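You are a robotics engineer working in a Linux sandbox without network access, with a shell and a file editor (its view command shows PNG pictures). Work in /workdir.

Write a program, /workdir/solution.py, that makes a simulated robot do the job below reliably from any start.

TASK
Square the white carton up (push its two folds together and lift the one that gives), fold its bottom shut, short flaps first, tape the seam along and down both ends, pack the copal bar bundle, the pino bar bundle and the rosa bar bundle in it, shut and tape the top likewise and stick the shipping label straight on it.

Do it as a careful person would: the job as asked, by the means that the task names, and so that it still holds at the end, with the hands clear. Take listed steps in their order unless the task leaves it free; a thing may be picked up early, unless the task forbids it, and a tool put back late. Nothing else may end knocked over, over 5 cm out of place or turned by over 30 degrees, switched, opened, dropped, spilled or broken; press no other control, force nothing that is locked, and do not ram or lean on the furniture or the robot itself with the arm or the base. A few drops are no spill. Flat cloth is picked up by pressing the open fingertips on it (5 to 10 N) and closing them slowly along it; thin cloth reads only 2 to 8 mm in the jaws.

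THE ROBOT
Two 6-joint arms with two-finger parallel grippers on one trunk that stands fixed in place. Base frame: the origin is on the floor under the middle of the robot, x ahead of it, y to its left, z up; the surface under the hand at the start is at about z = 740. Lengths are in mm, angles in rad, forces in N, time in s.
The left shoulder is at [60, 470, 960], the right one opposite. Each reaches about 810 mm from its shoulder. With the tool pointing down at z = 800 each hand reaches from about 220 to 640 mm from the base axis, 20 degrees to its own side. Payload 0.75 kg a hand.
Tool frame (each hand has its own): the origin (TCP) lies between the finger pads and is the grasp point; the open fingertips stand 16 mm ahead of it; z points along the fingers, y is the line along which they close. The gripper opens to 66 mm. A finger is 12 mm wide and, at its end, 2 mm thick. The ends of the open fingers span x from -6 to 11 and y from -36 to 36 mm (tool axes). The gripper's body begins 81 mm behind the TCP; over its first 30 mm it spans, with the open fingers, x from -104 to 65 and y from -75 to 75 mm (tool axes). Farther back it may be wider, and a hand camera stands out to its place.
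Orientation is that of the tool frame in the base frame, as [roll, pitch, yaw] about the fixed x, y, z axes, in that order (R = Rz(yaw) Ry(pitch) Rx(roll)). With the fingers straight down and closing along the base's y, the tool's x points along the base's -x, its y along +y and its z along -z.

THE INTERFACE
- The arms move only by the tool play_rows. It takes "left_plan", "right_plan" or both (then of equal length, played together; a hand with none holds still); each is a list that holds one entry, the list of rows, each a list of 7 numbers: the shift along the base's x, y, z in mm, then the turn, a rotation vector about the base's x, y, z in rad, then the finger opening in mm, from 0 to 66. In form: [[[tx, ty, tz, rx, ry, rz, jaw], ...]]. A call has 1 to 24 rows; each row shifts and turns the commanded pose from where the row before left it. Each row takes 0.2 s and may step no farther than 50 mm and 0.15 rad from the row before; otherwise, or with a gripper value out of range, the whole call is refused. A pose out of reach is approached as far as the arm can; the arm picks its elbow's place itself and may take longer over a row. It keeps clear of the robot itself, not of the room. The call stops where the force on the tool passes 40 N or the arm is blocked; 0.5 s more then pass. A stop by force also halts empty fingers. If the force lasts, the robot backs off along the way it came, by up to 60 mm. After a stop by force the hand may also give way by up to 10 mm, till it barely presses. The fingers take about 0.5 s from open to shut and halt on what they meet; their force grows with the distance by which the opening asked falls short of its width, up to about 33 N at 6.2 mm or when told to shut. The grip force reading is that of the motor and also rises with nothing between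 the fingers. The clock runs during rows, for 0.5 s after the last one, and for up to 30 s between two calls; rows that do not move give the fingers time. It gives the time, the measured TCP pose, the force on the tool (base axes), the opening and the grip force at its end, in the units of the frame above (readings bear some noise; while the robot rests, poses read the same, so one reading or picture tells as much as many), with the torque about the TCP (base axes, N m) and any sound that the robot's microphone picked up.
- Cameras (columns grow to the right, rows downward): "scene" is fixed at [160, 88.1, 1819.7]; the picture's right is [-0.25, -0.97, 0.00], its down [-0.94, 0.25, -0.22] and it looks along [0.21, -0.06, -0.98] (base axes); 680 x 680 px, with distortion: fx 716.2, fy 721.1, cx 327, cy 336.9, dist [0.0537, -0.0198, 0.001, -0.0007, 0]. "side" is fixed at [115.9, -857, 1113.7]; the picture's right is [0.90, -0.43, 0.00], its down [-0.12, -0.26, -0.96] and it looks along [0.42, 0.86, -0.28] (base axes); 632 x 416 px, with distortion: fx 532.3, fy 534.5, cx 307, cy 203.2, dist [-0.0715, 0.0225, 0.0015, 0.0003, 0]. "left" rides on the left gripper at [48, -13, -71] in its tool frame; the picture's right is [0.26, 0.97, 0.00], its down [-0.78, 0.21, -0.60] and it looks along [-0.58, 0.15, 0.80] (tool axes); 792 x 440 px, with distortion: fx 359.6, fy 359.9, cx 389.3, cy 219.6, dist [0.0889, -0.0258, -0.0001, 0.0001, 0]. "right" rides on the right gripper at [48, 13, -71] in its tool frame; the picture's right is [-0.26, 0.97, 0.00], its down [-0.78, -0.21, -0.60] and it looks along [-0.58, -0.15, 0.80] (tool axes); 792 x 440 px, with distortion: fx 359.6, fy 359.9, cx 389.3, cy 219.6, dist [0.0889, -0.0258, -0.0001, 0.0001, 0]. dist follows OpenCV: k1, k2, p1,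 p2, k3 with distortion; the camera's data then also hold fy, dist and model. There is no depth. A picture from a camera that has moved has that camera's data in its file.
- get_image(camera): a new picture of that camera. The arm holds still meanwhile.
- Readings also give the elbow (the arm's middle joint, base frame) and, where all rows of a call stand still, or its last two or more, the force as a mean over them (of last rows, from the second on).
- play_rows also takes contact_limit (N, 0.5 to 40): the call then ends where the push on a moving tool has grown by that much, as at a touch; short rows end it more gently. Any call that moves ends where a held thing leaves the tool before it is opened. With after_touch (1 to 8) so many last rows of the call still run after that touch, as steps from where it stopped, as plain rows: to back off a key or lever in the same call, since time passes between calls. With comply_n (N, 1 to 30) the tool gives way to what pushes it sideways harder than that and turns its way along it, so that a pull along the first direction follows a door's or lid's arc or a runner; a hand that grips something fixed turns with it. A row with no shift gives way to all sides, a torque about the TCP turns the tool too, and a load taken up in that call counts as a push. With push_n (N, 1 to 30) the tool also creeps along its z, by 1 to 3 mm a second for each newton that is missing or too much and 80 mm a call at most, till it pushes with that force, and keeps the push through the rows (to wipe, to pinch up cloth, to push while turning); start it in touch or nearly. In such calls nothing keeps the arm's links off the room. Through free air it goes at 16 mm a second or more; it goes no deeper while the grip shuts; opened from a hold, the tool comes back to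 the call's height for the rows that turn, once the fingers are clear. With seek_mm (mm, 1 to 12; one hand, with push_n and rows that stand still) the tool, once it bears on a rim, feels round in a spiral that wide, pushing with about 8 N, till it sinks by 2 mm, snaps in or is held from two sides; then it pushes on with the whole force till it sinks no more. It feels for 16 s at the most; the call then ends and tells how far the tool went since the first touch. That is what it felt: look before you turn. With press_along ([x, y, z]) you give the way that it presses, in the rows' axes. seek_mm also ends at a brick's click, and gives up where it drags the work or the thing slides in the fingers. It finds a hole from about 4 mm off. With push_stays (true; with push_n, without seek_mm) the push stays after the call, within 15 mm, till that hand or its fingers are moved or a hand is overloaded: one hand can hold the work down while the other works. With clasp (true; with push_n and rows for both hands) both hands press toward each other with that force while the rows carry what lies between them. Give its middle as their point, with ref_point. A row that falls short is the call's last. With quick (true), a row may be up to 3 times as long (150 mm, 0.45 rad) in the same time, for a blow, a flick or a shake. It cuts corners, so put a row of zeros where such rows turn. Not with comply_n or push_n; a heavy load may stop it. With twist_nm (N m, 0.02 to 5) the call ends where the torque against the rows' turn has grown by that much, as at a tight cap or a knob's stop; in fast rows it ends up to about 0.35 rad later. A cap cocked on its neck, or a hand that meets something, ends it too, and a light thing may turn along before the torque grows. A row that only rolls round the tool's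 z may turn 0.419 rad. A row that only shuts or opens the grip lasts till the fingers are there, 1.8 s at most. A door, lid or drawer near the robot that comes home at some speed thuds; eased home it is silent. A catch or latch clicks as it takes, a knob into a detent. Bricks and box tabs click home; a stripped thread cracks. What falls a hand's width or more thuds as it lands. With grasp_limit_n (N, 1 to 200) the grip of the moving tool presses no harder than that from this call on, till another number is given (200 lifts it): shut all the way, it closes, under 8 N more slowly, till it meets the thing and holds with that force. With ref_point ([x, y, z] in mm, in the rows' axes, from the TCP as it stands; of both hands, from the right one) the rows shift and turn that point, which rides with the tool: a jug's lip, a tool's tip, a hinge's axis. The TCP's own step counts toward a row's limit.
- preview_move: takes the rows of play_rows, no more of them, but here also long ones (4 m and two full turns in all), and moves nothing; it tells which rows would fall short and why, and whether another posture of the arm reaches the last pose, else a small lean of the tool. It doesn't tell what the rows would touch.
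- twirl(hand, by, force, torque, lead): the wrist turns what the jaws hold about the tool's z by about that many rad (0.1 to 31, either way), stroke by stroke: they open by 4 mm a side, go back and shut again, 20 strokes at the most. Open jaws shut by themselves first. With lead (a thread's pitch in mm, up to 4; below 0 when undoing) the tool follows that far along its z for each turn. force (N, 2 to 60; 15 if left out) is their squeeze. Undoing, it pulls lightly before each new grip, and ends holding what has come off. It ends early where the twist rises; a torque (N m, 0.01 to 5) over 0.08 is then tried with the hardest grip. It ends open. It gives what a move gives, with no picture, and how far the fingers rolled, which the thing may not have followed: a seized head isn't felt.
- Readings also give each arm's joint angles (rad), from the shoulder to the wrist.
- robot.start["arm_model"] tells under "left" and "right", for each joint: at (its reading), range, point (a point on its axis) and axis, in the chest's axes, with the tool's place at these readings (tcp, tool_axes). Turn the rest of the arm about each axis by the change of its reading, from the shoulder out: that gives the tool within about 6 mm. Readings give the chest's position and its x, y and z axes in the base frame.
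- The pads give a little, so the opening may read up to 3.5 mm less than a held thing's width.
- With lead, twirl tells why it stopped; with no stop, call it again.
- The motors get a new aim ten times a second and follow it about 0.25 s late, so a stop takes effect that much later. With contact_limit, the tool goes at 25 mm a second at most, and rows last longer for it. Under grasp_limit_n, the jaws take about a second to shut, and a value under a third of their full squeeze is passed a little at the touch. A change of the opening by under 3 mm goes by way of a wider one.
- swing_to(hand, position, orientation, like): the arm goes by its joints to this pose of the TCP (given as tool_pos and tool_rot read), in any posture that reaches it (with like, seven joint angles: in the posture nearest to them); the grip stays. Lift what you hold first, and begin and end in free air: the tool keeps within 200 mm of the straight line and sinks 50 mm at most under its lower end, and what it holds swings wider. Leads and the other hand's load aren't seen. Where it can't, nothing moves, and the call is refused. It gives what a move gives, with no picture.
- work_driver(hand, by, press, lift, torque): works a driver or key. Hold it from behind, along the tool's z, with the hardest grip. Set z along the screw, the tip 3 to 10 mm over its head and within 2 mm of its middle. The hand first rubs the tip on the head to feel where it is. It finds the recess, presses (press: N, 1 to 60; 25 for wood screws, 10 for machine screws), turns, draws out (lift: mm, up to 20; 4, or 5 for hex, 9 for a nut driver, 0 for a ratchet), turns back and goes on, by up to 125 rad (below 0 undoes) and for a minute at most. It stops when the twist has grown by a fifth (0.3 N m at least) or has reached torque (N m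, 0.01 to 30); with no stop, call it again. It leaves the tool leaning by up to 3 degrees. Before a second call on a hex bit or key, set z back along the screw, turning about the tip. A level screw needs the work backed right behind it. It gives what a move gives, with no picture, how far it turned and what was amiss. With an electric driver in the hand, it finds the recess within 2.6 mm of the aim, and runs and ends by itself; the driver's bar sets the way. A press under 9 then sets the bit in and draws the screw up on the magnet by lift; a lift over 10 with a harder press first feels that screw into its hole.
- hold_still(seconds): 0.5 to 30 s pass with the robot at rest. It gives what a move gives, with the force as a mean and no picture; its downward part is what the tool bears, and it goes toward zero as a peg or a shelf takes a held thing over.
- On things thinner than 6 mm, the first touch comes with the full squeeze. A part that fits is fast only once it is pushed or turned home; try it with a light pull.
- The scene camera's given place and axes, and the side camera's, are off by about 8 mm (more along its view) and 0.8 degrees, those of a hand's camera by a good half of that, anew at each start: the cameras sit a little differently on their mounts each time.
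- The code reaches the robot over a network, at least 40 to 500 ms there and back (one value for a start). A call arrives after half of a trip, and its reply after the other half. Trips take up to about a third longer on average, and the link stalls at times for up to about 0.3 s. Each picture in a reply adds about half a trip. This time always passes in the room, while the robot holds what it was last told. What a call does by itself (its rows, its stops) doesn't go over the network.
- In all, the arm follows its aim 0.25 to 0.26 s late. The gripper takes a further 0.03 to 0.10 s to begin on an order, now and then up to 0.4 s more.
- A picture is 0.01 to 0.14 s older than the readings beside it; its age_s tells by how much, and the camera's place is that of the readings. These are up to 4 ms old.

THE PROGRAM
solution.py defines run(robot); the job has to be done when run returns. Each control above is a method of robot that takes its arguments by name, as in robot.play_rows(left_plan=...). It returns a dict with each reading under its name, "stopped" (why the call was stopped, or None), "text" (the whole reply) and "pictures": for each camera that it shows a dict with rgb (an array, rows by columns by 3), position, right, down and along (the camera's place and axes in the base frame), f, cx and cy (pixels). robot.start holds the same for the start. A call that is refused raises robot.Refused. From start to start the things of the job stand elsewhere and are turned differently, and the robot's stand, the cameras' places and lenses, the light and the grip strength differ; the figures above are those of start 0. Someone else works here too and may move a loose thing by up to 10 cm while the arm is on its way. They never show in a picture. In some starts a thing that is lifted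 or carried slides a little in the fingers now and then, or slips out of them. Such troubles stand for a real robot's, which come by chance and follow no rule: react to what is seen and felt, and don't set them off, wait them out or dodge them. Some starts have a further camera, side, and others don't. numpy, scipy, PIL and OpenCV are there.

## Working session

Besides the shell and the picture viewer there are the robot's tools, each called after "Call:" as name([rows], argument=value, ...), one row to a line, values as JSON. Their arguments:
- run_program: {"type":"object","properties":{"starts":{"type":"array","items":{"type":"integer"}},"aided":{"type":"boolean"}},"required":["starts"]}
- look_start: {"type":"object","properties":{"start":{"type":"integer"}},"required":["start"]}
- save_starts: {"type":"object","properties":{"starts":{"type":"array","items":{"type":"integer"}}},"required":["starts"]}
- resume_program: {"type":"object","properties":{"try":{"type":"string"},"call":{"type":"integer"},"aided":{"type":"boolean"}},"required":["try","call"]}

Start 0 reads:
time: 0.0
left_tool_pos: [357.4, 217.1, 1025.8]
left_tool_rot: [3.133, -0.009, -3.141]
left_wrist_force: [0.3, -0.6, 0.6]
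left_ft_torque: [-0.03, -0.03, 0.01]
left_gripper_width: 65.9
left_grip_force: 0.1
left_joint angles: [0.705, 0.117, 0.0, 1.538, 0.0, 1.499, 0.703]
left_elbow: [132.1, 409.0, 1251.0]
right_tool_pos: [396.3, -132.5, 970.9]
right_tool_rot: [-3.131, -0.009, -3.138]
right_wrist_force: [0.1, 0.3, 0.3]
right_ft_torque: [0.0, -0.01, -0.04]
right_gripper_width: 65.9
right_grip_force: 0.0
right_joint angles: [0.787, 0.438, 0.0, 1.253, 0.0, 1.464, 0.784]
right_elbow: [188.0, -341.9, 1206.0]
chest position: [0.1, -0.0, 960.0]
chest axes: [[1.0, 0.0004, 0.0], [-0.0004, 1.0, 0.0], [0.0, 0.0, 1.0]]
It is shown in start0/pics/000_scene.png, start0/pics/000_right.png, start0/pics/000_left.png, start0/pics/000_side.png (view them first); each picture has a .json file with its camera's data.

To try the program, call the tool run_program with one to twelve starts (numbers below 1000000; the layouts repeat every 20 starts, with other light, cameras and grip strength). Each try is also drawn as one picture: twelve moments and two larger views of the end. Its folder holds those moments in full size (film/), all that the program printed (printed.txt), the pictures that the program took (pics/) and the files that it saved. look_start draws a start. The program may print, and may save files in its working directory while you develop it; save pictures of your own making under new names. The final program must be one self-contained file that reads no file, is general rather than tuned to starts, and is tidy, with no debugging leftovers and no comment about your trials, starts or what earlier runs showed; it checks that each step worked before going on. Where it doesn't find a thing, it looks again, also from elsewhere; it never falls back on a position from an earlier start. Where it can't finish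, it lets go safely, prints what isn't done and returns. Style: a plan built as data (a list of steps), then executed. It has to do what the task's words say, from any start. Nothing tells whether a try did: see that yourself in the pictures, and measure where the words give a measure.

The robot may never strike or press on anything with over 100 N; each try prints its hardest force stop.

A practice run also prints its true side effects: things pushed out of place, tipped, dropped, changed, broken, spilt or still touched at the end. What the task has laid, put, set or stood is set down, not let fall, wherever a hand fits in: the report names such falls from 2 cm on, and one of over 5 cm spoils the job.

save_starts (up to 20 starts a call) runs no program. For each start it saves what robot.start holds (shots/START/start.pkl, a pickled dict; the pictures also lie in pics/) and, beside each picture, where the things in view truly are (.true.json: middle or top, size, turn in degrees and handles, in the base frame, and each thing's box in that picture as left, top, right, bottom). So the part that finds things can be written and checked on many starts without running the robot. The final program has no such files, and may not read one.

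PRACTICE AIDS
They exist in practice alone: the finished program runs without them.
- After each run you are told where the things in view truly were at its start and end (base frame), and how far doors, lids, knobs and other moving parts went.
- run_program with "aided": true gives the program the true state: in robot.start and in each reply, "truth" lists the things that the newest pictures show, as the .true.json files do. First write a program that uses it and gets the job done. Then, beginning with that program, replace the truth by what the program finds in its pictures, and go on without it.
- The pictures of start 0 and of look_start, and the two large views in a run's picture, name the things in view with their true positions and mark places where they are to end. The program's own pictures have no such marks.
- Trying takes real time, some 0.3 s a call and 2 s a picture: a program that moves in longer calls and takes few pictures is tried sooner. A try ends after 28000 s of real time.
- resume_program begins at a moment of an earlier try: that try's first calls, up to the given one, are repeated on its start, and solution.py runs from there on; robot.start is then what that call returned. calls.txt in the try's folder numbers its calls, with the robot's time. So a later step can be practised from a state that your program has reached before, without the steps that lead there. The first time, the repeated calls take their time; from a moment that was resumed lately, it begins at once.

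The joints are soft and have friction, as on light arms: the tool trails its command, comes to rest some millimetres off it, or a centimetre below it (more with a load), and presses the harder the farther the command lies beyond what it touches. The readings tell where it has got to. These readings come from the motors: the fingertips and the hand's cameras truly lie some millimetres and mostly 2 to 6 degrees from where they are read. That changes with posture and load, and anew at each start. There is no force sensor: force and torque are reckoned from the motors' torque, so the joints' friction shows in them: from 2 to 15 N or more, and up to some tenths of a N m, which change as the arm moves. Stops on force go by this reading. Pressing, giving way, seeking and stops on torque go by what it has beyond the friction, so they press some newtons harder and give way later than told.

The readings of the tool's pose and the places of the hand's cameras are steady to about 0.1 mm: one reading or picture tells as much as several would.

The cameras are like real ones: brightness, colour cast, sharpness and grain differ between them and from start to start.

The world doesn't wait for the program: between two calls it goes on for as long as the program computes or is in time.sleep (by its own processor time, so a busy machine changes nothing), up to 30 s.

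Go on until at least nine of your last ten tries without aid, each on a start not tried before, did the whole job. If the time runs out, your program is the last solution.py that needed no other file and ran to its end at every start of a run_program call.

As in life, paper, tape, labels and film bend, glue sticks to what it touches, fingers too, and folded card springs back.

```bash
cd /workdir; ls -laR . | head -60; cat start0/pics/*.json; nproc; free -g; python3 -V
```

```text
.:
total 16
drwxr-xr-x  4 agent agent 4096 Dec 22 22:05 .
drwxr-xr-x 22 root  root  4096 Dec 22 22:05 ..
drwxr-xr-x  2 agent agent 4096 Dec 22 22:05 pics
drwxr-xr-x  3 agent agent 4096 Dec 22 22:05 start0

./pics:
total 8
drwxr-xr-x 2 agent agent 4096 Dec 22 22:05 .
drwxr-xr-x 4 agent agent 4096 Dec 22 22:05 ..

./start0:
total 12
drwxr-xr-x 3 agent agent 4096 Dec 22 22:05 .
drwxr-xr-x 4 agent agent 4096 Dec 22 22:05 ..
drwxr-xr-x 2 agent agent 4096 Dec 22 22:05 pics

./start0/pics:
total 1924
drwxr-xr-x 2 agent agent   4096 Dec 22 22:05 .
drwxr-xr-x 3 agent agent   4096 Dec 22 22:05 ..
-rw-r--r-- 1 agent agent    273 Jan  1  1970 000_left.json
-rw-r--r-- 1 agent agent 436647 Jan  1  1970 000_left.png
-rw-r--r-- 1 agent agent    278 Jan  1  1970 000_right.json
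-rw-r--r-- 1 agent agent 485821 Jan  1  1970 000_right.png
-rw-r--r-- 1 agent agent    273 Jan  1  1970 000_scene.json
-rw-r--r-- 1 agent agent 637315 Jan  1  1970 000_scene.png
-rw-r--r-- 1 agent agent    275 Jan  1  1970 000_side.json
-rw-r--r-- 1 agent agent 379229 Jan  1  1970 000_side.png
{"position": [310.1, 203.6, 1097.6], "right": [-0.2565, 0.9665, 0.0089], "down": [0.781, 0.2018, 0.591], "along": [0.5694, 0.1585, -0.8066], "f": 359.6, "cx": 389.3, "cy": 219.6, "fy": 359.9, "dist": [0.0889, -0.0258, -0.0001, 0.0001, 0], "model": "radial", "age_s": 0.015}{"position": [347.6, -119.3, 1042.5], "right": [0.2526, 0.9675, -0.0126], "down": [0.7816, -0.1963, 0.5921], "along": [0.5703, -0.1594, -0.8058], "f": 359.6, "cx": 389.3, "cy": 219.6, "fy": 359.9, "dist": [0.0889, -0.0258, -0.0001, 0.0001, 0], "model": "radial", "age_s": 0.024}{"position": [160.0, 88.1, 1819.7], "right": [-0.2523, -0.9676, 0.0], "down": [-0.9439, 0.2461, -0.2204], "along": [0.2132, -0.0556, -0.9754], "f": 716.2, "cx": 327.0, "cy": 336.9, "fy": 721.1, "dist": [0.0537, -0.0198, 0.001, -0.0007, 0], "model": "radial", "age_s": 0.11}{"position": [115.9, -857.0, 1113.7], "right": [0.9006, -0.4347, 0.0], "down": [-0.1238, -0.2566, -0.9586], "along": [0.4167, 0.8633, -0.2849], "f": 532.3, "cx": 307.0, "cy": 203.2, "fy": 534.5, "dist": [-0.0715, 0.0225, 0.0015, 0.0003, 0], "model": "radial", "age_s": 0.102}2
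               total        used        free      shared  buff/cache   available
Mem:               3           0           3           0           0           3
Swap:              0           0           0
Python 3.13.15
```

View /workdir/start0/pics/000_scene.png

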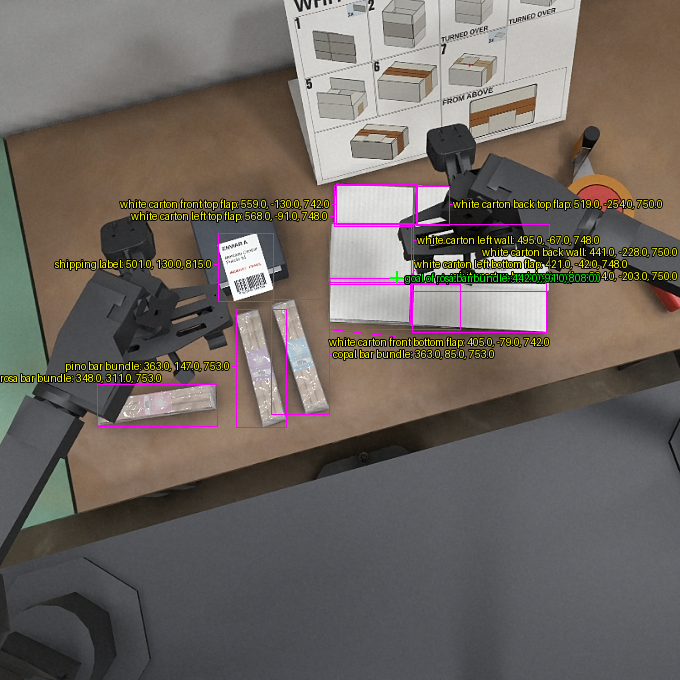

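View /workdir/start0/pics/000_side.png

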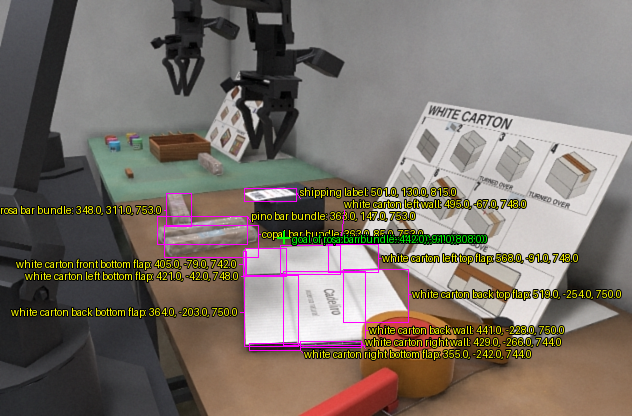

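View /workdir/start0/pics/000_left.png

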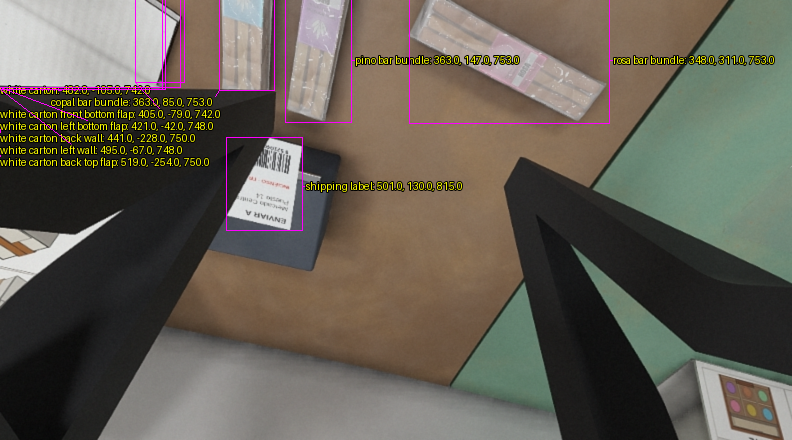

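View /workdir/start0/pics/000_right.png

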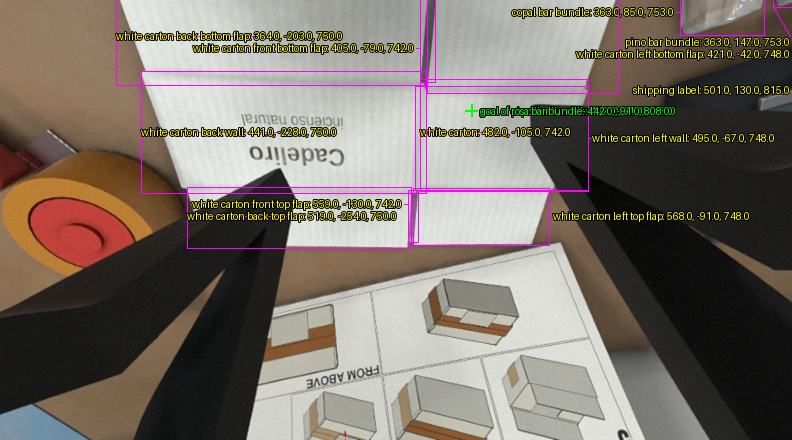

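Call:
save_starts(starts=[0,1,2,3,4,5,6,7,8,9,10,11,12,13,14,15,16,17,18,19])

```text
shots/0: start.pkl, pics/000_scene.true.json, pics/000_right.true.json, pics/000_left.true.json, pics/000_side.true.json
shots/1: start.pkl, pics/000_scene.true.json, pics/000_right.true.json, pics/000_left.true.json, pics/000_side.true.json
shots/2: start.pkl, pics/000_scene.true.json, pics/000_right.true.json, pics/000_left.true.json, pics/000_side.true.json
shots/3: start.pkl, pics/000_scene.true.json, pics/000_right.true.json, pics/000_left.true.json, pics/000_side.true.json
shots/4: start.pkl, pics/000_scene.true.json, pics/000_right.true.json, pics/000_left.true.json, pics/000_side.true.json
shots/5: start.pkl, pics/000_scene.true.json, pics/000_right.true.json, pics/000_left.true.json, pics/000_side.true.json
shots/6: start.pkl, pics/000_scene.true.json, pics/000_right.true.json, pics/000_left.true.json, pics/000_side.true.json
shots/7: start.pkl, pics/000_scene.true.json, pics/000_right.true.json, pics/000_left.true.json, pics/000_side.true.json
shots/8: start.pkl, pics/000_scene.true.json, pics/000_right.true.json, pics/000_left.true.json, pics/000_side.true.json
shots/9: start.pkl, pics/000_scene.true.json, pics/000_right.true.json, pics/000_left.true.json, pics/000_side.true.json
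shots/10: start.pkl, pics/000_scene.true.json, pics/000_right.true.json, pics/000_left.true.json, pics/000_side.true.json
shots/11: start.pkl, pics/000_scene.true.json, pics/000_right.true.json, pics/000_left.true.json, pics/000_side.true.json
shots/12: start.pkl, pics/000_scene.true.json, pics/000_right.true.json, pics/000_left.true.json, pics/000_side.true.json
shots/13: start.pkl, pics/000_scene.true.json, pics/000_right.true.json, pics/000_left.true.json, pics/000_side.true.json
shots/14: start.pkl, pics/000_scene.true.json, pics/000_right.true.json, pics/000_left.true.json, pics/000_side.true.json
shots/15: start.pkl, pics/000_scene.true.json, pics/000_right.true.json, pics/000_left.true.json, pics/000_side.true.json
shots/16: start.pkl, pics/000_scene.true.json, pics/000_right.true.json, pics/000_left.true.json, pics/000_side.true.json
shots/17: start.pkl, pics/000_scene.true.json, pics/000_right.true.json, pics/000_left.true.json, pics/000_side.true.json
shots/18: start.pkl, pics/000_scene.true.json, pics/000_right.true.json, pics/000_left.true.json, pics/000_side.true.json
shots/19: start.pkl, pics/000_scene.true.json, pics/000_right.true.json, pics/000_left.true.json, pics/000_side.true.json
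```

```bash
cd /workdir; ls -R shots/0; cat shots/0/pics/000_scene.true.json; echo; python3 -c "
import pickle
d=pickle.load(open('shots/0/start.pkl','rb'))
for k,v in d.items():
    if k=='pictures':
        for c,p in v.items(): print(c,{a:(b if a!='rgb' else b.shape) for a,b in p.items()})
    else: print(k,repr(v))
"; pip list 2>/dev/null
```

```text
shots/0:
pics
start.pkl

shots/0/pics:
000_left.json
000_left.png
000_left.true.json
000_right.json
000_right.png
000_right.true.json
000_scene.json
000_scene.png
000_scene.true.json
000_side.json
000_side.png
000_side.true.json
{"time_s": 0.0, "things": [{"name": "white carton", "centre": [482.0, -105.0, 742.0], "size": [210.0, 96.0, 4.0], "yaw": -108.0, "tilt": 0, "foot_top_z": [740.0, 743.0]}, {"name": "copal bar bundle", "centre": [363.0, 85.0, 753.0], "size": [34.0, 175.0, 25.0], "yaw": -87.0, "tilt": 0, "foot_top_z": [740.0, 765.0], "box": [271, 299, 329, 414]}, {"name": "white carton inside", "top": [442.0, -91.0, 808.0], "size": [198.0, 118.0], "yaw": -108.0}, {"name": "pino bar bundle", "centre": [363.0, 147.0, 753.0], "size": [34.0, 175.0, 25.0], "yaw": -90.0, "tilt": 0, "foot_top_z": [740.0, 765.0], "box": [236, 309, 286, 427]}, {"name": "rosa bar bundle", "centre": [348.0, 311.0, 753.0], "size": [34.0, 175.0, 25.0], "yaw": 173.0, "tilt": 0, "foot_top_z": [740.0, 765.0], "box": [97, 384, 217, 426]}, {"name": "shipping label", "centre": [501.0, 130.0, 815.0], "size": [60.0, 90.0, 0.0], "yaw": -88.0, "tilt": 0, "foot_top_z": [814.0, 816.0], "box": [218, 233, 273, 301]}, {"name": "white carton back bottom flap", "centre": [364.0, -203.0, 750.0], "handles": [[330.0, -227.0, 750.0]], "moves": "turns", "axis": [-0.31, -0.95, 0.0], "pivot": [396.0, -213.0, 750.0], "now": 0.0, "shut_open": [90.0, 0.0], "box": [412,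 283, 546, 332]}, {"name": "white carton front bottom flap", "centre": [405.0, -79.0, 742.0], "handles": [[392.0, -39.0, 742.0]], "moves": "turns", "axis": [0.31, 0.95, 0.0], "pivot": [436.0, -90.0, 742.0], "now": 0.0, "shut_open": [90.0, 0.0], "box": [329, 284, 460, 329]}, {"name": "white carton left bottom flap", "centre": [421.0, -42.0, 748.0], "handles": [[391.0, -54.0, 749.0]], "moves": "turns", "axis": [-0.31, -0.95, 0.03], "pivot": [453.0, -53.0, 748.0], "now": 0.0, "shut_open": [90.0, 0.0], "box": [329, 278, 410, 323]}, {"name": "white carton back wall", "centre": [441.0, -228.0, 750.0], "moves": "turns", "axis": [-0.95, 0.31, 0.0], "pivot": [408.0, -328.0, 748.0], "now": 178.0, "shut_open": [90.0, 0.0], "box": [411, 224, 549, 291]}, {"name": "white carton left wall", "centre": [495.0, -67.0, 748.0], "moves": "turns", "axis": [-0.95, 0.31, 0.0], "pivot": [474.0, -128.0, 748.0], "now": 2.0, "shut_open": [90.0, 0.0], "box": [329, 223, 413, 282]}, {"name": "white carton right bottom flap", "centre": [355.0, -242.0, 744.0], "handles": [[338.0, -215.0, 743.0]], "moves": "turns", "axis": [0.31, 0.95, -0.03], "pivot": [387.0, -252.0, 744.0], "now": -0.0, "shut_open": [90.0, 0.0]}, {"name": "white carton right wall", "centre": [429.0, -266.0, 744.0], "moves": "turns", "axis": [-0.95, 0.31, 0.0], "pivot": [449.0, -204.0, 743.0], "now": 2.0, "shut_open": [90.0, 0.0]}, {"name": "white carton back top flap", "centre": [519.0, -254.0, 750.0], "handles": [[542.0, -261.0, 750.0]], "moves": "turns", "axis": [0.31, 0.95, 0.0], "pivot": [487.0, -243.0, 750.0], "now": 0.0, "shut_open": [90.0, 0.0], "box": [416, 186, 449, 225]}, {"name": "white carton front top flap", "centre": [559.0, -130.0, 742.0], "handles": [[583.0, -138.0, 742.0]], "moves": "turns", "axis": [-0.31, -0.95, 0.0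], "pivot": [528.0, -120.0, 742.0], "now": 0.0, "shut_open": [90.0, 0.0], "box": [336, 184, 417, 224]}, {"name": "white carton left top flap", "centre": [568.0, -91.0, 748.0], "handles": [[592.0, -99.0, 748.0]], "moves": "turns", "axis": [0.31, 0.95, -0.03], "pivot": [537.0, -80.0, 748.0], "now": 0.0, "shut_open": [90.0, 0.0], "box": [334, 185, 413, 226]}]}
stopped None
text 'time: 0.0\nleft_tool_pos: [357.4, 217.1, 1025.8]\nleft_tool_rot: [3.133, -0.009, -3.141]\nleft_wrist_force: [0.3, -0.6, 0.6]\nleft_ft_torque: [-0.03, -0.03, 0.01]\nleft_gripper_width: 65.9\nleft_grip_force: 0.1\nleft_joint angles: [0.705, 0.117, 0.0, 1.538, 0.0, 1.499, 0.703]\nleft_elbow: [132.1, 409.0, 1251.0]\nright_tool_pos: [396.3, -132.5, 970.9]\nright_tool_rot: [-3.131, -0.009, -3.138]\nright_wrist_force: [0.1, 0.3, 0.3]\nright_ft_torque: [0.0, -0.01, -0.04]\nright_gripper_width: 65.9\nright_grip_force: 0.0\nright_joint angles: [0.787, 0.438, 0.0, 1.253, 0.0, 1.464, 0.784]\nright_elbow: [188.0, -341.9, 1206.0]\nchest position: [0.1, -0.0, 960.0]\nchest axes: [[1.0, 0.0004, 0.0], [-0.0004, 1.0, 0.0], [0.0, 0.0, 1.0]]'
time 0.0
left_tool_pos [357.4, 217.1, 1025.8]
left_tool_rot [3.133, -0.009, -3.141]
left_wrist_force [0.3, -0.6, 0.6]
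left_ft_torque [-0.03, -0.03, 0.01]
left_gripper_width 65.9
left_grip_force 0.1
left_joint angles [0.705, 0.117, 0.0, 1.538, 0.0, 1.499, 0.703]
left_elbow [132.1, 409.0, 1251.0]
right_tool_pos [396.3, -132.5, 970.9]
right_tool_rot [-3.131, -0.009, -3.138]
right_wrist_force [0.1, 0.3, 0.3]
right_ft_torque [0.0, -0.01, -0.04]
right_gripper_width 65.9
right_grip_force 0.0
right_joint angles [0.787, 0.438, 0.0, 1.253, 0.0, 1.464, 0.784]
right_elbow [188.0, -341.9, 1206.0]
chest position [0.1, -0.0, 960.0]
chest axes [[1.0, 0.0004, 0.0], [-0.0004, 1.0, 0.0], [0.0, 0.0, 1.0]]
scene {'position': array([ 160. ,   88.1, 1819.7]), 'right': array([-0.2523, -0.9676,  0.    ]), 'down': array([-0.9439,  0.2461, -0.2204]), 'along': array([ 0.2132, -0.0556, -0.9754]), 'f': 716.2, 'cx': 327.0, 'cy': 336.9, 'fy': 721.1, 'dist': array([ 0.0537, -0.0198,  0.001 , -0.0007,  0.    ]), 'model': 'radial', 'age_s': 0.11, 'rgb': (680, 680, 3)}
right {'position': array([ 347.6, -119.3, 1042.5]), 'right': array([ 0.2526,  0.9675, -0.0126]), 'down': array([ 0.7816, -0.1963,  0.5921]), 'along': array([ 0.5703, -0.1594, -0.8058]), 'f': 359.6, 'cx': 389.3, 'cy': 219.6, 'fy': 359.9, 'dist': array([ 0.0889, -0.0258, -0.0001,  0.0001,  0.    ]), 'model': 'radial', 'age_s': 0.024, 'rgb': (440, 792, 3)}
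left {'position': array([ 310.1,  203.6, 1097.6]), 'right': array([-0.2565,  0.9665,  0.0089]), 'down': array([0.781 , 0.2018, 0.591 ]), 'along': array([ 0.5694,  0.1585, -0.8066]), 'f': 359.6, 'cx': 389.3, 'cy': 219.6, 'fy': 359.9, 'dist': array([ 0.0889, -0.0258, -0.0001,  0.0001,  0.    ]), 'model': 'radial', 'age_s': 0.015, 'rgb': (440, 792, 3)}
side {'position': array([ 115.9, -857. , 1113.7]), 'right': array([ 0.9006, -0.4347,  0.    ]), 'down': array([-0.1238, -0.2566, -0.9586]), 'along': array([ 0.4167,  0.8633, -0.2849]), 'f': 532.3, 'cx': 307.0, 'cy': 203.2, 'fy': 534.5, 'dist': array([-0.0715,  0.0225,  0.0015,  0.0003,  0.    ]), 'model': 'radial', 'age_s': 0.102, 'rgb': (416, 632, 3)}
arm_model {'left': {'at': [0.70459, 0.11746, 0.0, 1.53764, 0.00035, 1.49924, 0.70337], 'range': [[-3.05433, 3.05433], [-1.81514, 1.22173], [0.0, 0.0], [0.03491, 3.10669], [-3.05433, 3.05433], [-1.8326, 2.19911], [-3.05433, 3.05433]], 'point': [[60.0, 470.0, -48.1], [60.0, 470.0, 0.0], [60.0, 470.0, 0.0], [131.9, 408.9, 291.0], [283.7, 279.8, 274.1], [359.6, 215.3, 265.7], [358.6, 216.2, 160.9]], 'axis': [[0.0, 0.0, -1.0], [0.6477, 0.7619, 0.0], [0.0, 0.0, 0.0], [0.6477, 0.7619, 0.0], [-0.7592, 0.6454, 0.0843], [0.6476, 0.7619, -0.0004], [0.0101, -0.008, 0.9999]], 'slides': [False, False, False, False, False, False, False], 'tcp': [357.7, 216.9, 65.9], 'tool_axes': [[-1.0, 0.0003, 0.0093], [0.0004, 1.0, 0.008], [-0.0093, 0.008, -0.9999]]}, 'right': {'at': [0.78732, 0.43773, 0.0, 1.25297, -0.00035, 1.46433, 0.78418], 'range': [[-3.05433, 3.05433], [-1.81514, 1.22173], [0.0, 0.0], [0.03491, 3.10669], [-3.05433, 3.05433], [-1.8326, 2.19911], [-3.05433, 3.05433]], 'point': [[60.0, -470.0, -48.0], [60.0, -470.0, 0.0], [60.0, -470.0, 0.0], [187.8, -341.7, 246.5], [328.0, -201.0, 222.5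], [398.0, -130.7, 210.6], [397.1, -131.7, 105.8]], 'axis': [[0.0, 0.0, 1.0], [-0.7084, 0.7058, 0.0], [0.0, 0.0, 0.0], [-0.7084, 0.7058, 0.0], [0.7007, 0.7033, -0.1197], [-0.7085, 0.7057, -0.0004], [-0.0093, -0.0099, -0.9999]], 'slides': [False, False, False, False, False, False, False], 'tcp': [396.3, -132.7, 10.8], 'tool_axes': [[-1.0, -0.0023, 0.0085], [-0.0024, 0.9999, -0.0099], [-0.0085, -0.0099, -0.9999]]}}
```

```bash
cd /workdir; mkdir -p v; python3 -c "
from PIL import Image
for n,rng in enumerate([range(0,6),range(6,12),range(12,20)]):
    ims=[Image.open(f'shots/{i}/pics/000_scene.png').convert('RGB') for i in rng]
    cols=3 if n<2 else 4
    S=600 if n<2 else 500
    W=Image.new('RGB',(S*cols,S*2))
    for k,im in enumerate(ims):
        print(im.size)
        W.paste(im.resize((S,S),Image.LANCZOS),((k%cols)*S,(k//cols)*S))
    W.save(f'v/scenes{n}.jpg',quality=90)
"; python3 -c "import mujoco" ; python3 -c "import torch"; python3 -c "import cv2,scipy,numpy;print(cv2.__version__,scipy.__version__,numpy.__version__)"; python3 -c "import matplotlib"; which gcc g++
```

```text
(680, 680)
(680, 680)
(680, 680)
(680, 680)
(680, 680)
(680, 680)
(680, 680)
(680, 680)
(680, 680)
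(680, 680)
(680, 680)
(680, 680)
(680, 680)
(680, 680)
(680, 680)
(680, 680)
(680, 680)
(680, 680)
(680, 680)
(680, 680)
4.12.0 1.16.1 2.3.5Traceback (most recent call last):
  File "<string>", line 1, in <module>
    import torch
ModuleNotFoundError: No module named 'torch'
Traceback (most recent call last):
  File "<string>", line 1, in <module>
    import matplotlib
ModuleNotFoundError: No module named 'matplotlib'
which: no gcc in (/usr/local/sbin:/usr/local/bin:/usr/sbin:/usr/bin:/sbin:/bin)
which: no g++ in (/usr/local/sbin:/usr/local/bin:/usr/sbin:/usr/bin:/sbin:/bin)
```

View /workdir/v/scenes0.jpg

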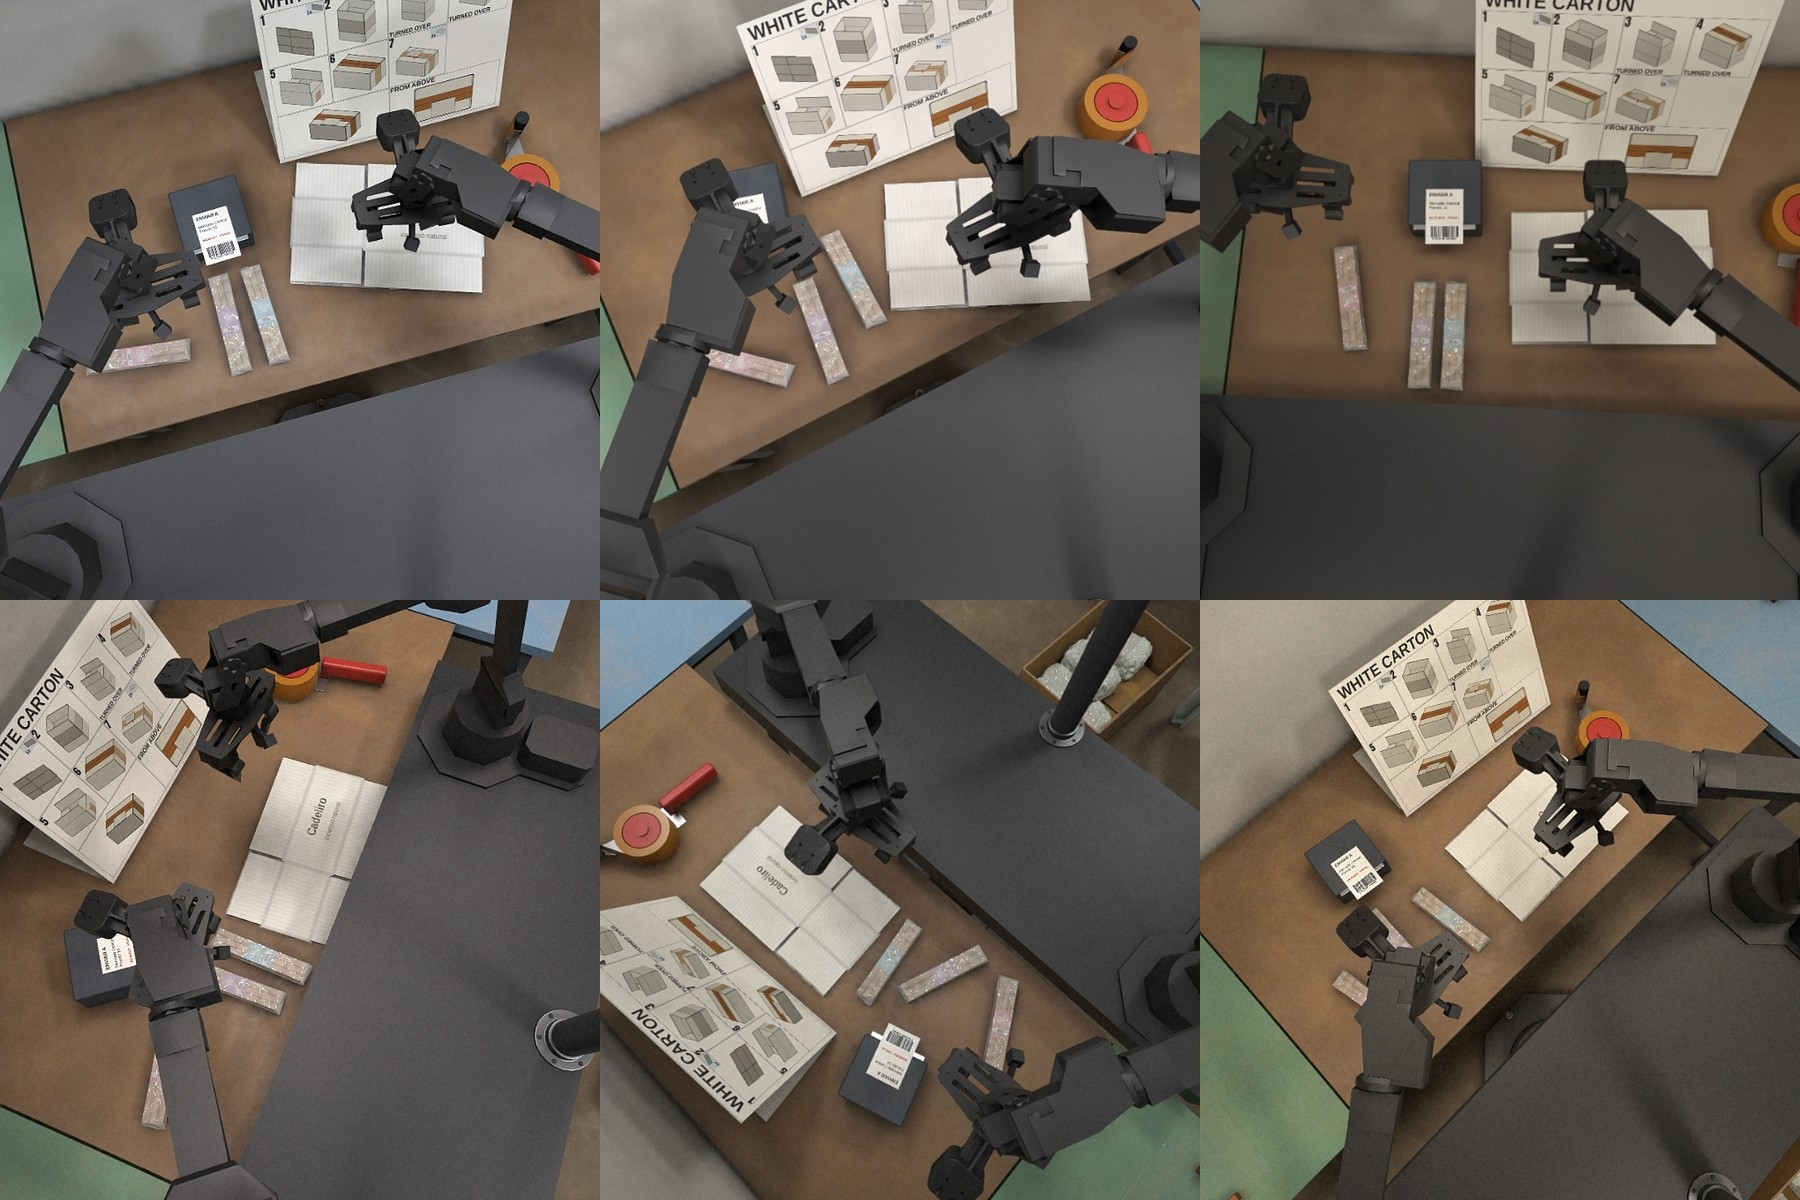

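```bash
cd /workdir; python3 -c "import mujoco; print(mujoco.__version__)"; python3 -c "
import json,pickle,glob
for i in range(20):
    T={}
    for f in glob.glob(f'shots/{i}/pics/*.true.json'):
        for t in json.load(open(f))['things']: T[t['name']]=t
    d=pickle.load(open(f'shots/{i}/start.pkl','rb'))
    s=f'{i:2d} '
    for n in ['white carton','copal bar bundle','pino bar bundle','rosa bar bundle','shipping label']:
        t=T.get(n)
        s+= (str([int(x) for x in t['centre']])+' %d '%t['yaw'] if t else 'none ')
    print(s, T['white carton']['size'],T['white carton inside']['size'],T['copal bar bundle']['size'])
    print('     ',list(d['pictures']),d['pictures']['scene']['position'],d['pictures']['scene']['f'],d['pictures']['side']['position'] if 'side' in d['pictures'] else None,d['chest position'], [n for n in T if 'carton' not in n and 'bundle' not in n and 'label' not in n])
"
```

```text
3.10.0
 0 [482, -105, 742] -108 [363, 85, 753] -87 [363, 147, 753] -90 [348, 311, 753] 173 [501, 130, 815] -88  [210.0, 96.0, 4.0] [198.0, 118.0] [34.0, 175.0, 25.0]
      ['scene', 'right', 'left', 'side'] [ 160.    88.1 1819.7] 716.2 [ 115.9 -857.  1113.7] [0.1, -0.0, 960.0] []
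 1 [391, -101, 742] -114 [405, 73, 753] -89 [351, 158, 753] -96 [362, 300, 753] 138 [544, 186, 815] -104  [210.0, 96.0, 4.0] [198.0, 118.0] [34.0, 175.0, 25.0]
      ['scene', 'right', 'left', 'side'] [ 140.6  149.9 1745.9] 690.3 [ 125.9 -816.2 1051.7] [-0.1, -0.2, 959.8] []
 2 [399, -104, 742] -87 [290, 90, 753] -89 [289, 142, 753] -90 [345, 267, 753] 101 [472, 112, 815] -87  [210.0, 96.0, 4.0] [198.0, 118.0] [34.0, 175.0, 25.0]
      ['scene', 'right', 'left', 'side'] [ 172.5   21.2 1754.7] 703.8 [ 253.9 -859.7 1057.4] [-0.0, -0.0, 959.9] []
 3 [261, -123, 742] -86 [278, 36, 753] -90 [299, 100, 753] -88 [351, 265, 753] -164 [474, 120, 815] -52  [210.0, 96.0, 4.0] [198.0, 118.0] [34.0, 175.0, 25.0]
      ['scene', 'right', 'left', 'side'] [ 132.2  257.1 1776.5] 680.7 [  428.3 -1224.6  1179.4] [-0.0, 0.0, 960.0] []
 4 [377, -93, 742] -88 [352, 61, 753] -81 [299, 151, 753] -110 [296, 290, 753] 119 [471, 183, 815] -72  [210.0, 96.0, 4.0] [198.0, 118.0] [34.0, 175.0, 25.0]
      ['scene', 'right', 'left', 'side'] [ 459.4  169.8 1751.7] 594.7 [  81.4 -766.7 1237.8] [-0.2, 0.2, 960.1] []
 5 [458, -217, 742] -88 [446, -15, 753] -82 [480, 94, 753] -90 [429, 204, 753] -79 [627, 58, 815] -96  [210.0, 96.0, 4.0] [198.0, 118.0] [34.0, 175.0, 25.0]
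      ['scene', 'right', 'left', 'side'] [ 253.3   74.4 1762.2] 572.6 [ -160.  -1124.7  1302. ] [-0.2, -0.0, 960.0] []
 6 [298, -111, 742] -95 [306, 66, 753] -93 [328, 143, 753] -83 [290, 225, 753] -90 [487, 179, 815] -78  [210.0, 96.0, 4.0] [198.0, 118.0] [34.0, 175.0, 25.0]
      ['scene', 'right', 'left', 'side'] [  35.2   56.9 1713.5] 721.0 [ 137.   720.8 1210.7] [-0.1, -0.1, 960.1] []
 7 [430, -221, 742] -87 [352, -63, 753] -96 [351, 29, 753] -112 [345, 203, 753] 83 [536, 111, 815] -81  [210.0, 96.0, 4.0] [198.0, 118.0] [34.0, 175.0, 25.0]
      ['scene', 'right', 'left', 'side'] [ 162.7 -308.8 1759.3] 626.4 [ 162.9  724.4 1144.1] [-0.1, -0.1, 960.0] ['leaflet']
 8 [410, -164, 742] -118 [386, 20, 753] -86 [423, 98, 753] -93 [419, 229, 753] 135 [614, 134, 815] -105  [210.0, 96.0, 4.0] [198.0, 118.0] [34.0, 175.0, 25.0]
      ['scene', 'right', 'left', 'side'] [ 343.5   25.7 2139.9] 823.2 [ 144.6 -839.3 1229.7] [0.1, 0.2, 960.0] []
 9 [371, -207, 742] -60 [370, -26, 753] -81 [296, 41, 753] -91 [332, 183, 753] 60 [537, 45, 815] -89  [210.0, 96.0, 4.0] [198.0, 118.0] [34.0, 175.0, 25.0]
      ['scene', 'right', 'left', 'side'] [ 165.4 -227.5 1746. ] 565.4 [ -19.9 -814.9 1244.7] [-0.1, 0.2, 960.1] []
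10 [293, -84, 742] -73 [321, 84, 753] -96 [318, 175, 753] -91 [381, 284, 753] -94 [500, 154, 815] -77  [210.0, 96.0, 4.0] [198.0, 118.0] [34.0, 175.0, 25.0]
      ['scene', 'right', 'left', 'side'] [ 105.7   44.2 1751.9] 742.8 [  67.5 -822.9 1109.4] [0.1, -0.1, 960.2] []
11 [455, -188, 742] -84 [458, 188, 753] 104 [346, -4, 753] -91 [353, 75, 753] -87 [514, 32, 815] -95  [210.0, 96.0, 4.0] [198.0, 118.0] [34.0, 175.0, 25.0]
      ['scene', 'right', 'left', 'side'] [  90.8   76.4 1710.6] 818.9 [ 207.3 -889.8 1217.7] [-0.2, -0.1, 960.0] []
12 [446, -233, 742] -80 [343, -68, 753] -93 [360, 3, 753] -99 [330, 161, 753] 55 [516, -31, 815] -79  [210.0, 96.0, 4.0] [198.0, 118.0] [34.0, 175.0, 25.0]
      ['scene', 'right', 'left', 'side'] [ 238.9 -145.4 1820.2] 695.5 [ 145.4 -942.  1265.9] [-0.1, 0.1, 959.9] []
13 [449, -223, 742] -85 [340, -18, 753] -81 [363, 47, 753] -90 [366, 208, 753] -165 [510, 10, 815] -88  [210.0, 96.0, 4.0] [198.0, 118.0] [34.0, 175.0, 25.0]
      ['scene', 'right', 'left', 'side'] [ 513.6 -164.8 1800.6] 597.7 [  15.6 -881.2 1148.7] [0.1, -0.0, 959.9] []
14 [423, -187, 742] -127 [304, -9, 753] -86 [387, 62, 753] -93 [384, 184, 753] 39 [532, 54, 815] -94  [210.0, 96.0, 4.0] [198.0, 118.0] [34.0, 175.0, 25.0]
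      ['scene', 'right', 'left', 'side'] [ 166.  -195.4 1766.7] 612.4 [ 110.2  707.1 1194. ] [-0.2, 0.0, 959.9] ['leaflet']
15 [321, -147, 742] -102 [371, 21, 753] -90 [362, 102, 753] -85 [344, 240, 753] 149 [531, 178, 815] -116  [210.0, 96.0, 4.0] [198.0, 118.0] [34.0, 175.0, 25.0]
      ['scene', 'right', 'left', 'side'] [ 105.   192.6 1724.9] 657.4 [ 670.3 -809.5 1082.9] [0.0, -0.2, 960.0] []
16 [384, -191, 742] -100 [384, -14, 753] -85 [347, 69, 753] -98 [360, 159, 753] -73 [544, 97, 815] -106  [210.0, 96.0, 4.0] [198.0, 118.0] [34.0, 175.0, 25.0]
      ['scene', 'right', 'left', 'side'] [  88.2  -11.7 1699.5] 762.2 [-172.   458.5 1212.4] [0.1, -0.0, 960.1] ['leaflet']
17 [350, -34, 742] -86 [479, 112, 753] -94 [376, 180, 753] -95 [376, 319, 753] -74 [549, 239, 815] -108  [210.0, 96.0, 4.0] [198.0, 118.0] [34.0, 175.0, 25.0]
      ['scene', 'right', 'left', 'side'] [ 120.5   87.  1732.6] 785.7 [  68.   788.7 1208.5] [-0.0, 0.1, 960.0] []
18 [342, -158, 742] -108 [462, 18, 753] -92 [336, 107, 753] -76 [352, 254, 753] 155 [513, 184, 815] -94  [210.0, 96.0, 4.0] [198.0, 118.0] [34.0, 175.0, 25.0]
      ['scene', 'right', 'left', 'side'] [-109.9  368.3 1565.2] 757.1 [ 333.6 1165.9 1130. ] [0.0, 0.0, 960.0] ['leaflet']
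19 [356, -160, 742] -124 [288, 9, 753] -80 [332, 84, 753] -93 [302, 227, 753] 26 [489, 104, 815] -75  [210.0, 96.0, 4.0] [198.0, 118.0] [34.0, 175.0, 25.0]
      ['scene', 'right', 'left', 'side'] [  82.4  -10.8 1758.5] 782.6 [   80.3 -1230.   1134.9] [-0.1, -0.2, 959.9] []
```

```bash
cd /workdir; mkdir -p dev; cat > dev/cam.py <<'E'
import numpy as np, cv2, json, pickle, glob
from PIL import Image
def project(p, P):
    P=np.asarray(P,float)
    d=P-np.asarray(p['position'])
    z=d@np.asarray(p['along']); x=d@np.asarray(p['right'])/z; y=d@np.asarray(p['down'])/z
    k1,k2,p1,p2,k3=p.get('dist',[0]*5)
    r2=x*x+y*y; r2=np.minimum(r2,2.5); s=1+k1*r2+k2*r2*r2+k3*r2**3
    xd=x*s+2*p1*x*y+p2*(r2+2*x*x); yd=y*s+p1*(r2+2*y*y)+2*p2*x*y
    uv=np.stack([p['cx']+p['f']*xd,p['cy']+p.get('fy',p['f'])*yd],-1)
    uv[z<1]=-1e4
    return uv
def ray(p,uv):
    uv=np.asarray(uv,float).reshape(-1,1,2)
    K=np.array([[p['f'],0,p['cx']],[0,p.get('fy',p['f']),p['cy']],[0,0,1]])
    n=cv2.undistortPoints(uv,K,np.asarray(p.get('dist',[0]*5),float)).reshape(-1,2)
    return n[:,:1]*np.asarray(p['right'])+n[:,1:]*np.asarray(p['down'])+np.asarray(p['along'])
def hit(p,uv,z):
    d=ray(p,uv); o=np.asarray(p['position'])
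    return o+d*((z-o[2])/d[:,2:])
def ortho(p,z=740,x=(120,800),y=(-700,500),s=1):
    xs=np.arange(x[1],x[0],-s); ys=np.arange(y[1],y[0],-s)
    P=np.stack(np.broadcast_arrays(xs[:,None],ys[None,:],z),-1)
    uv=project(p,P).astype(np.float32)
    return cv2.remap(p['rgb'],uv[...,0],uv[...,1],cv2.INTER_CUBIC)
def load(f):
    p=json.load(open(f[:-4]+'.json')); p['rgb']=np.array(Image.open(f).convert('RGB')); return p
def start(i): return pickle.load(open(f'/workdir/shots/{i}/start.pkl','rb'))
def truth(i):
    T={}
    for f in glob.glob(f'/workdir/shots/{i}/pics/*.true.json'):
        for t in json.load(open(f))['things']: T[t['name']]=t
    return T
def grid(ims,cols,out,q=88):
    h=max(i.shape[0] for i in ims); w=max(i.shape[1] for i in ims)
    rows=(len(ims)+cols-1)//cols
    W=np.zeros((rows*h,cols*w,3),np.uint8)
    for k,i in enumerate(ims):
        if i.ndim==2: i=np.stack([i]*3,-1)
        W[(k//cols)*h:(k//cols)*h+i.shape[0],(k%cols)*w:(k%cols)*w+i.shape[1]]=i
    Image.fromarray(W).save(out,quality=q)
E
cd dev; python3 -c "
from cam import *
ims=[]
for i in range(20):
    o=ortho(start(i)['pictures']['scene'],s=3,x=(100,900),y=(-800,550)); cv2.putText(o,str(i),(5,25),0,0.8,(255,255,0),2); ims.append(o)
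grid(ims,4,'../v/a.jpg')
"
```

```text
(no output)
```

View /workdir/v/a.jpg

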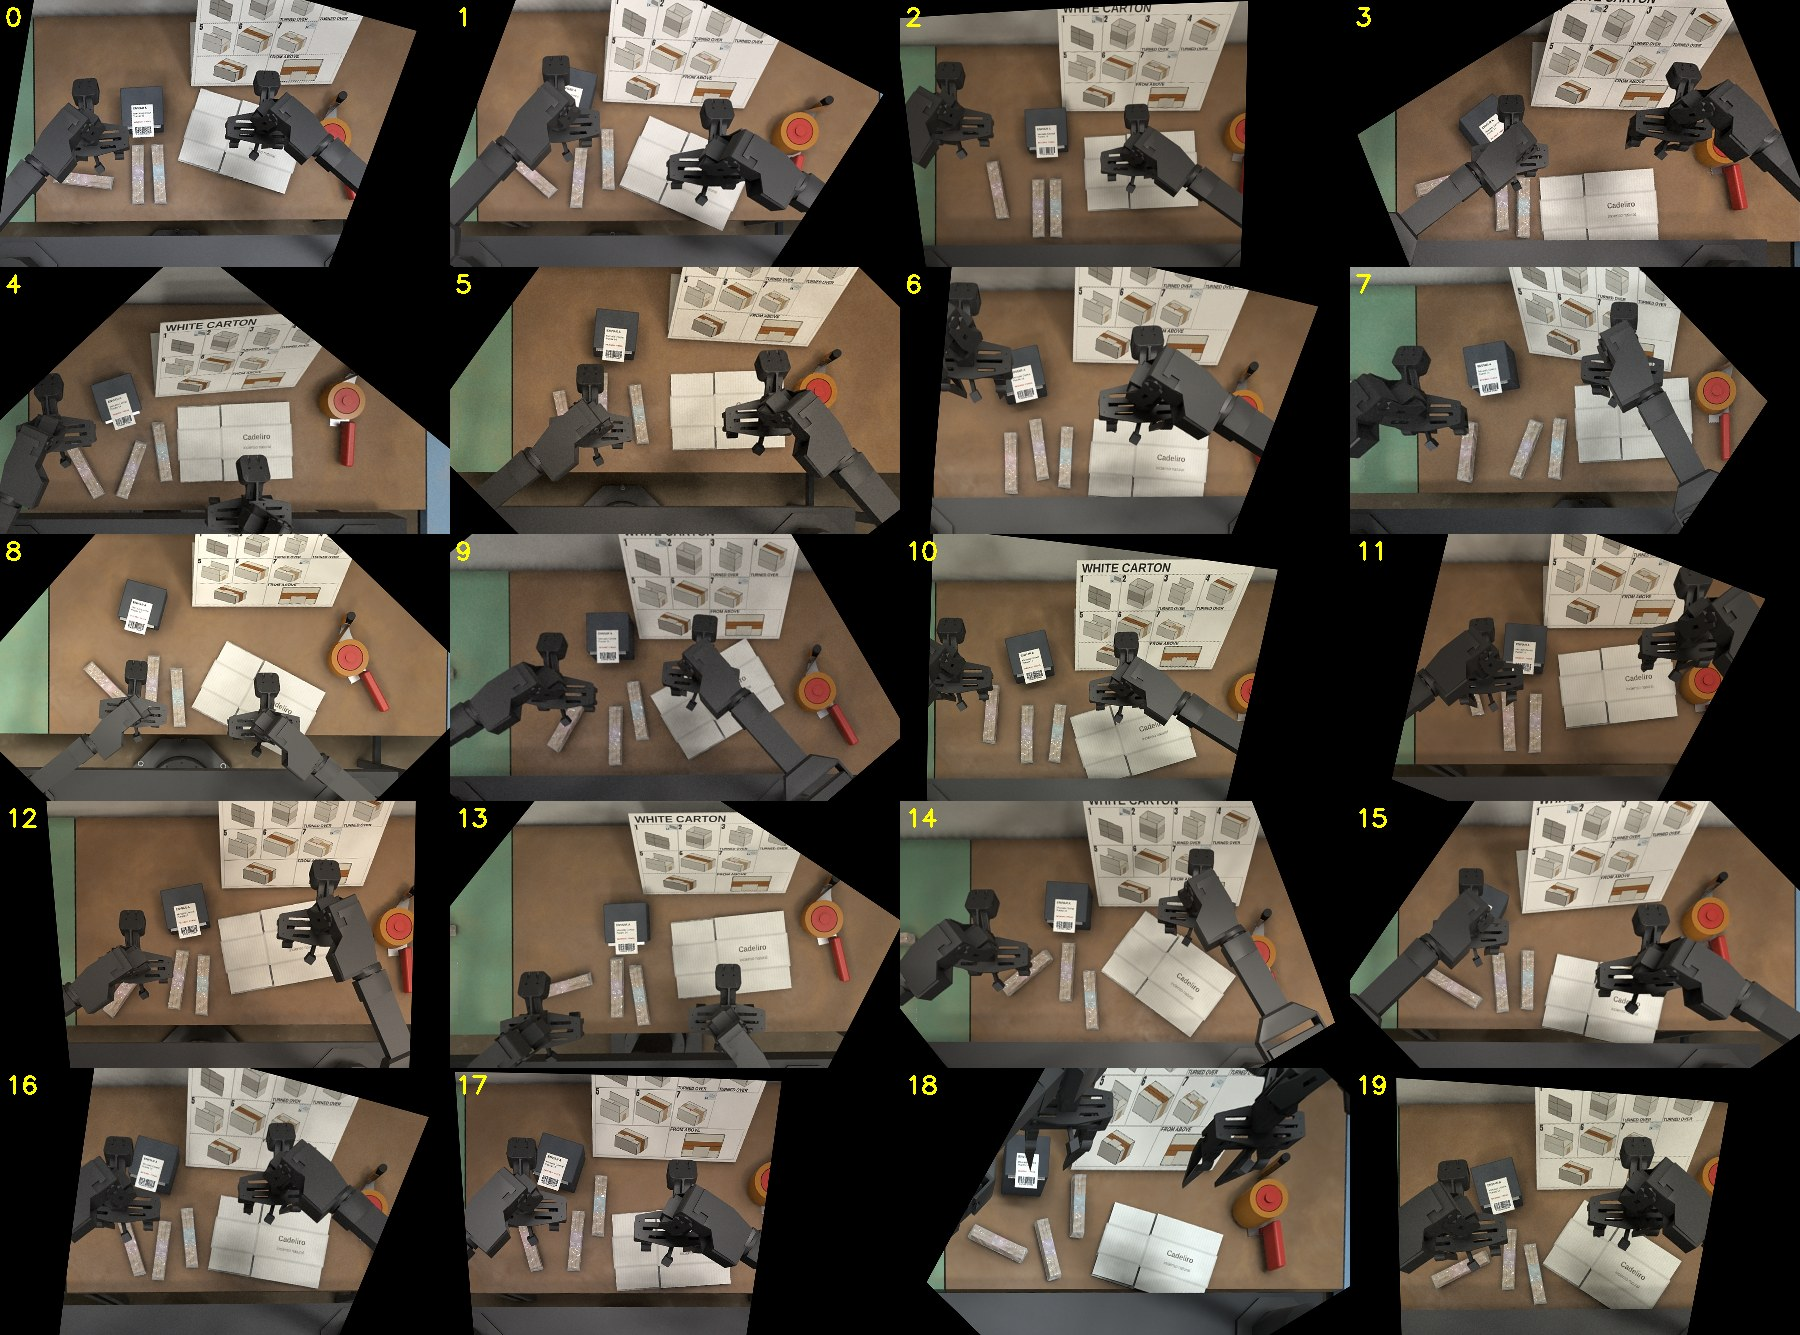

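```bash
cd /workdir/dev; python3 -c "
from cam import *
ims=[start(i)['pictures']['side']['rgb'] for i in [3,5,12,15,18,19,7,16,2]]
grid(ims,3,'../v/a.jpg')
print(truth(7)['leaflet'],truth(18)['leaflet'])
"
```

```text
{'name': 'leaflet', 'centre': [701.0, -202.0, 873.0], 'size': [420.0, 193.0, 265.0], 'yaw': -98.0, 'tilt': 0, 'foot_top_z': [740.0, 1005.0], 'box': [-29, 235, 270, 452]} {'name': 'leaflet', 'centre': [670.0, -174.0, 873.0], 'size': [420.0, 193.0, 265.0], 'yaw': -90.0, 'tilt': 0, 'foot_top_z': [740.0, 1005.0], 'box': [62, 230, 201, 450]}
```

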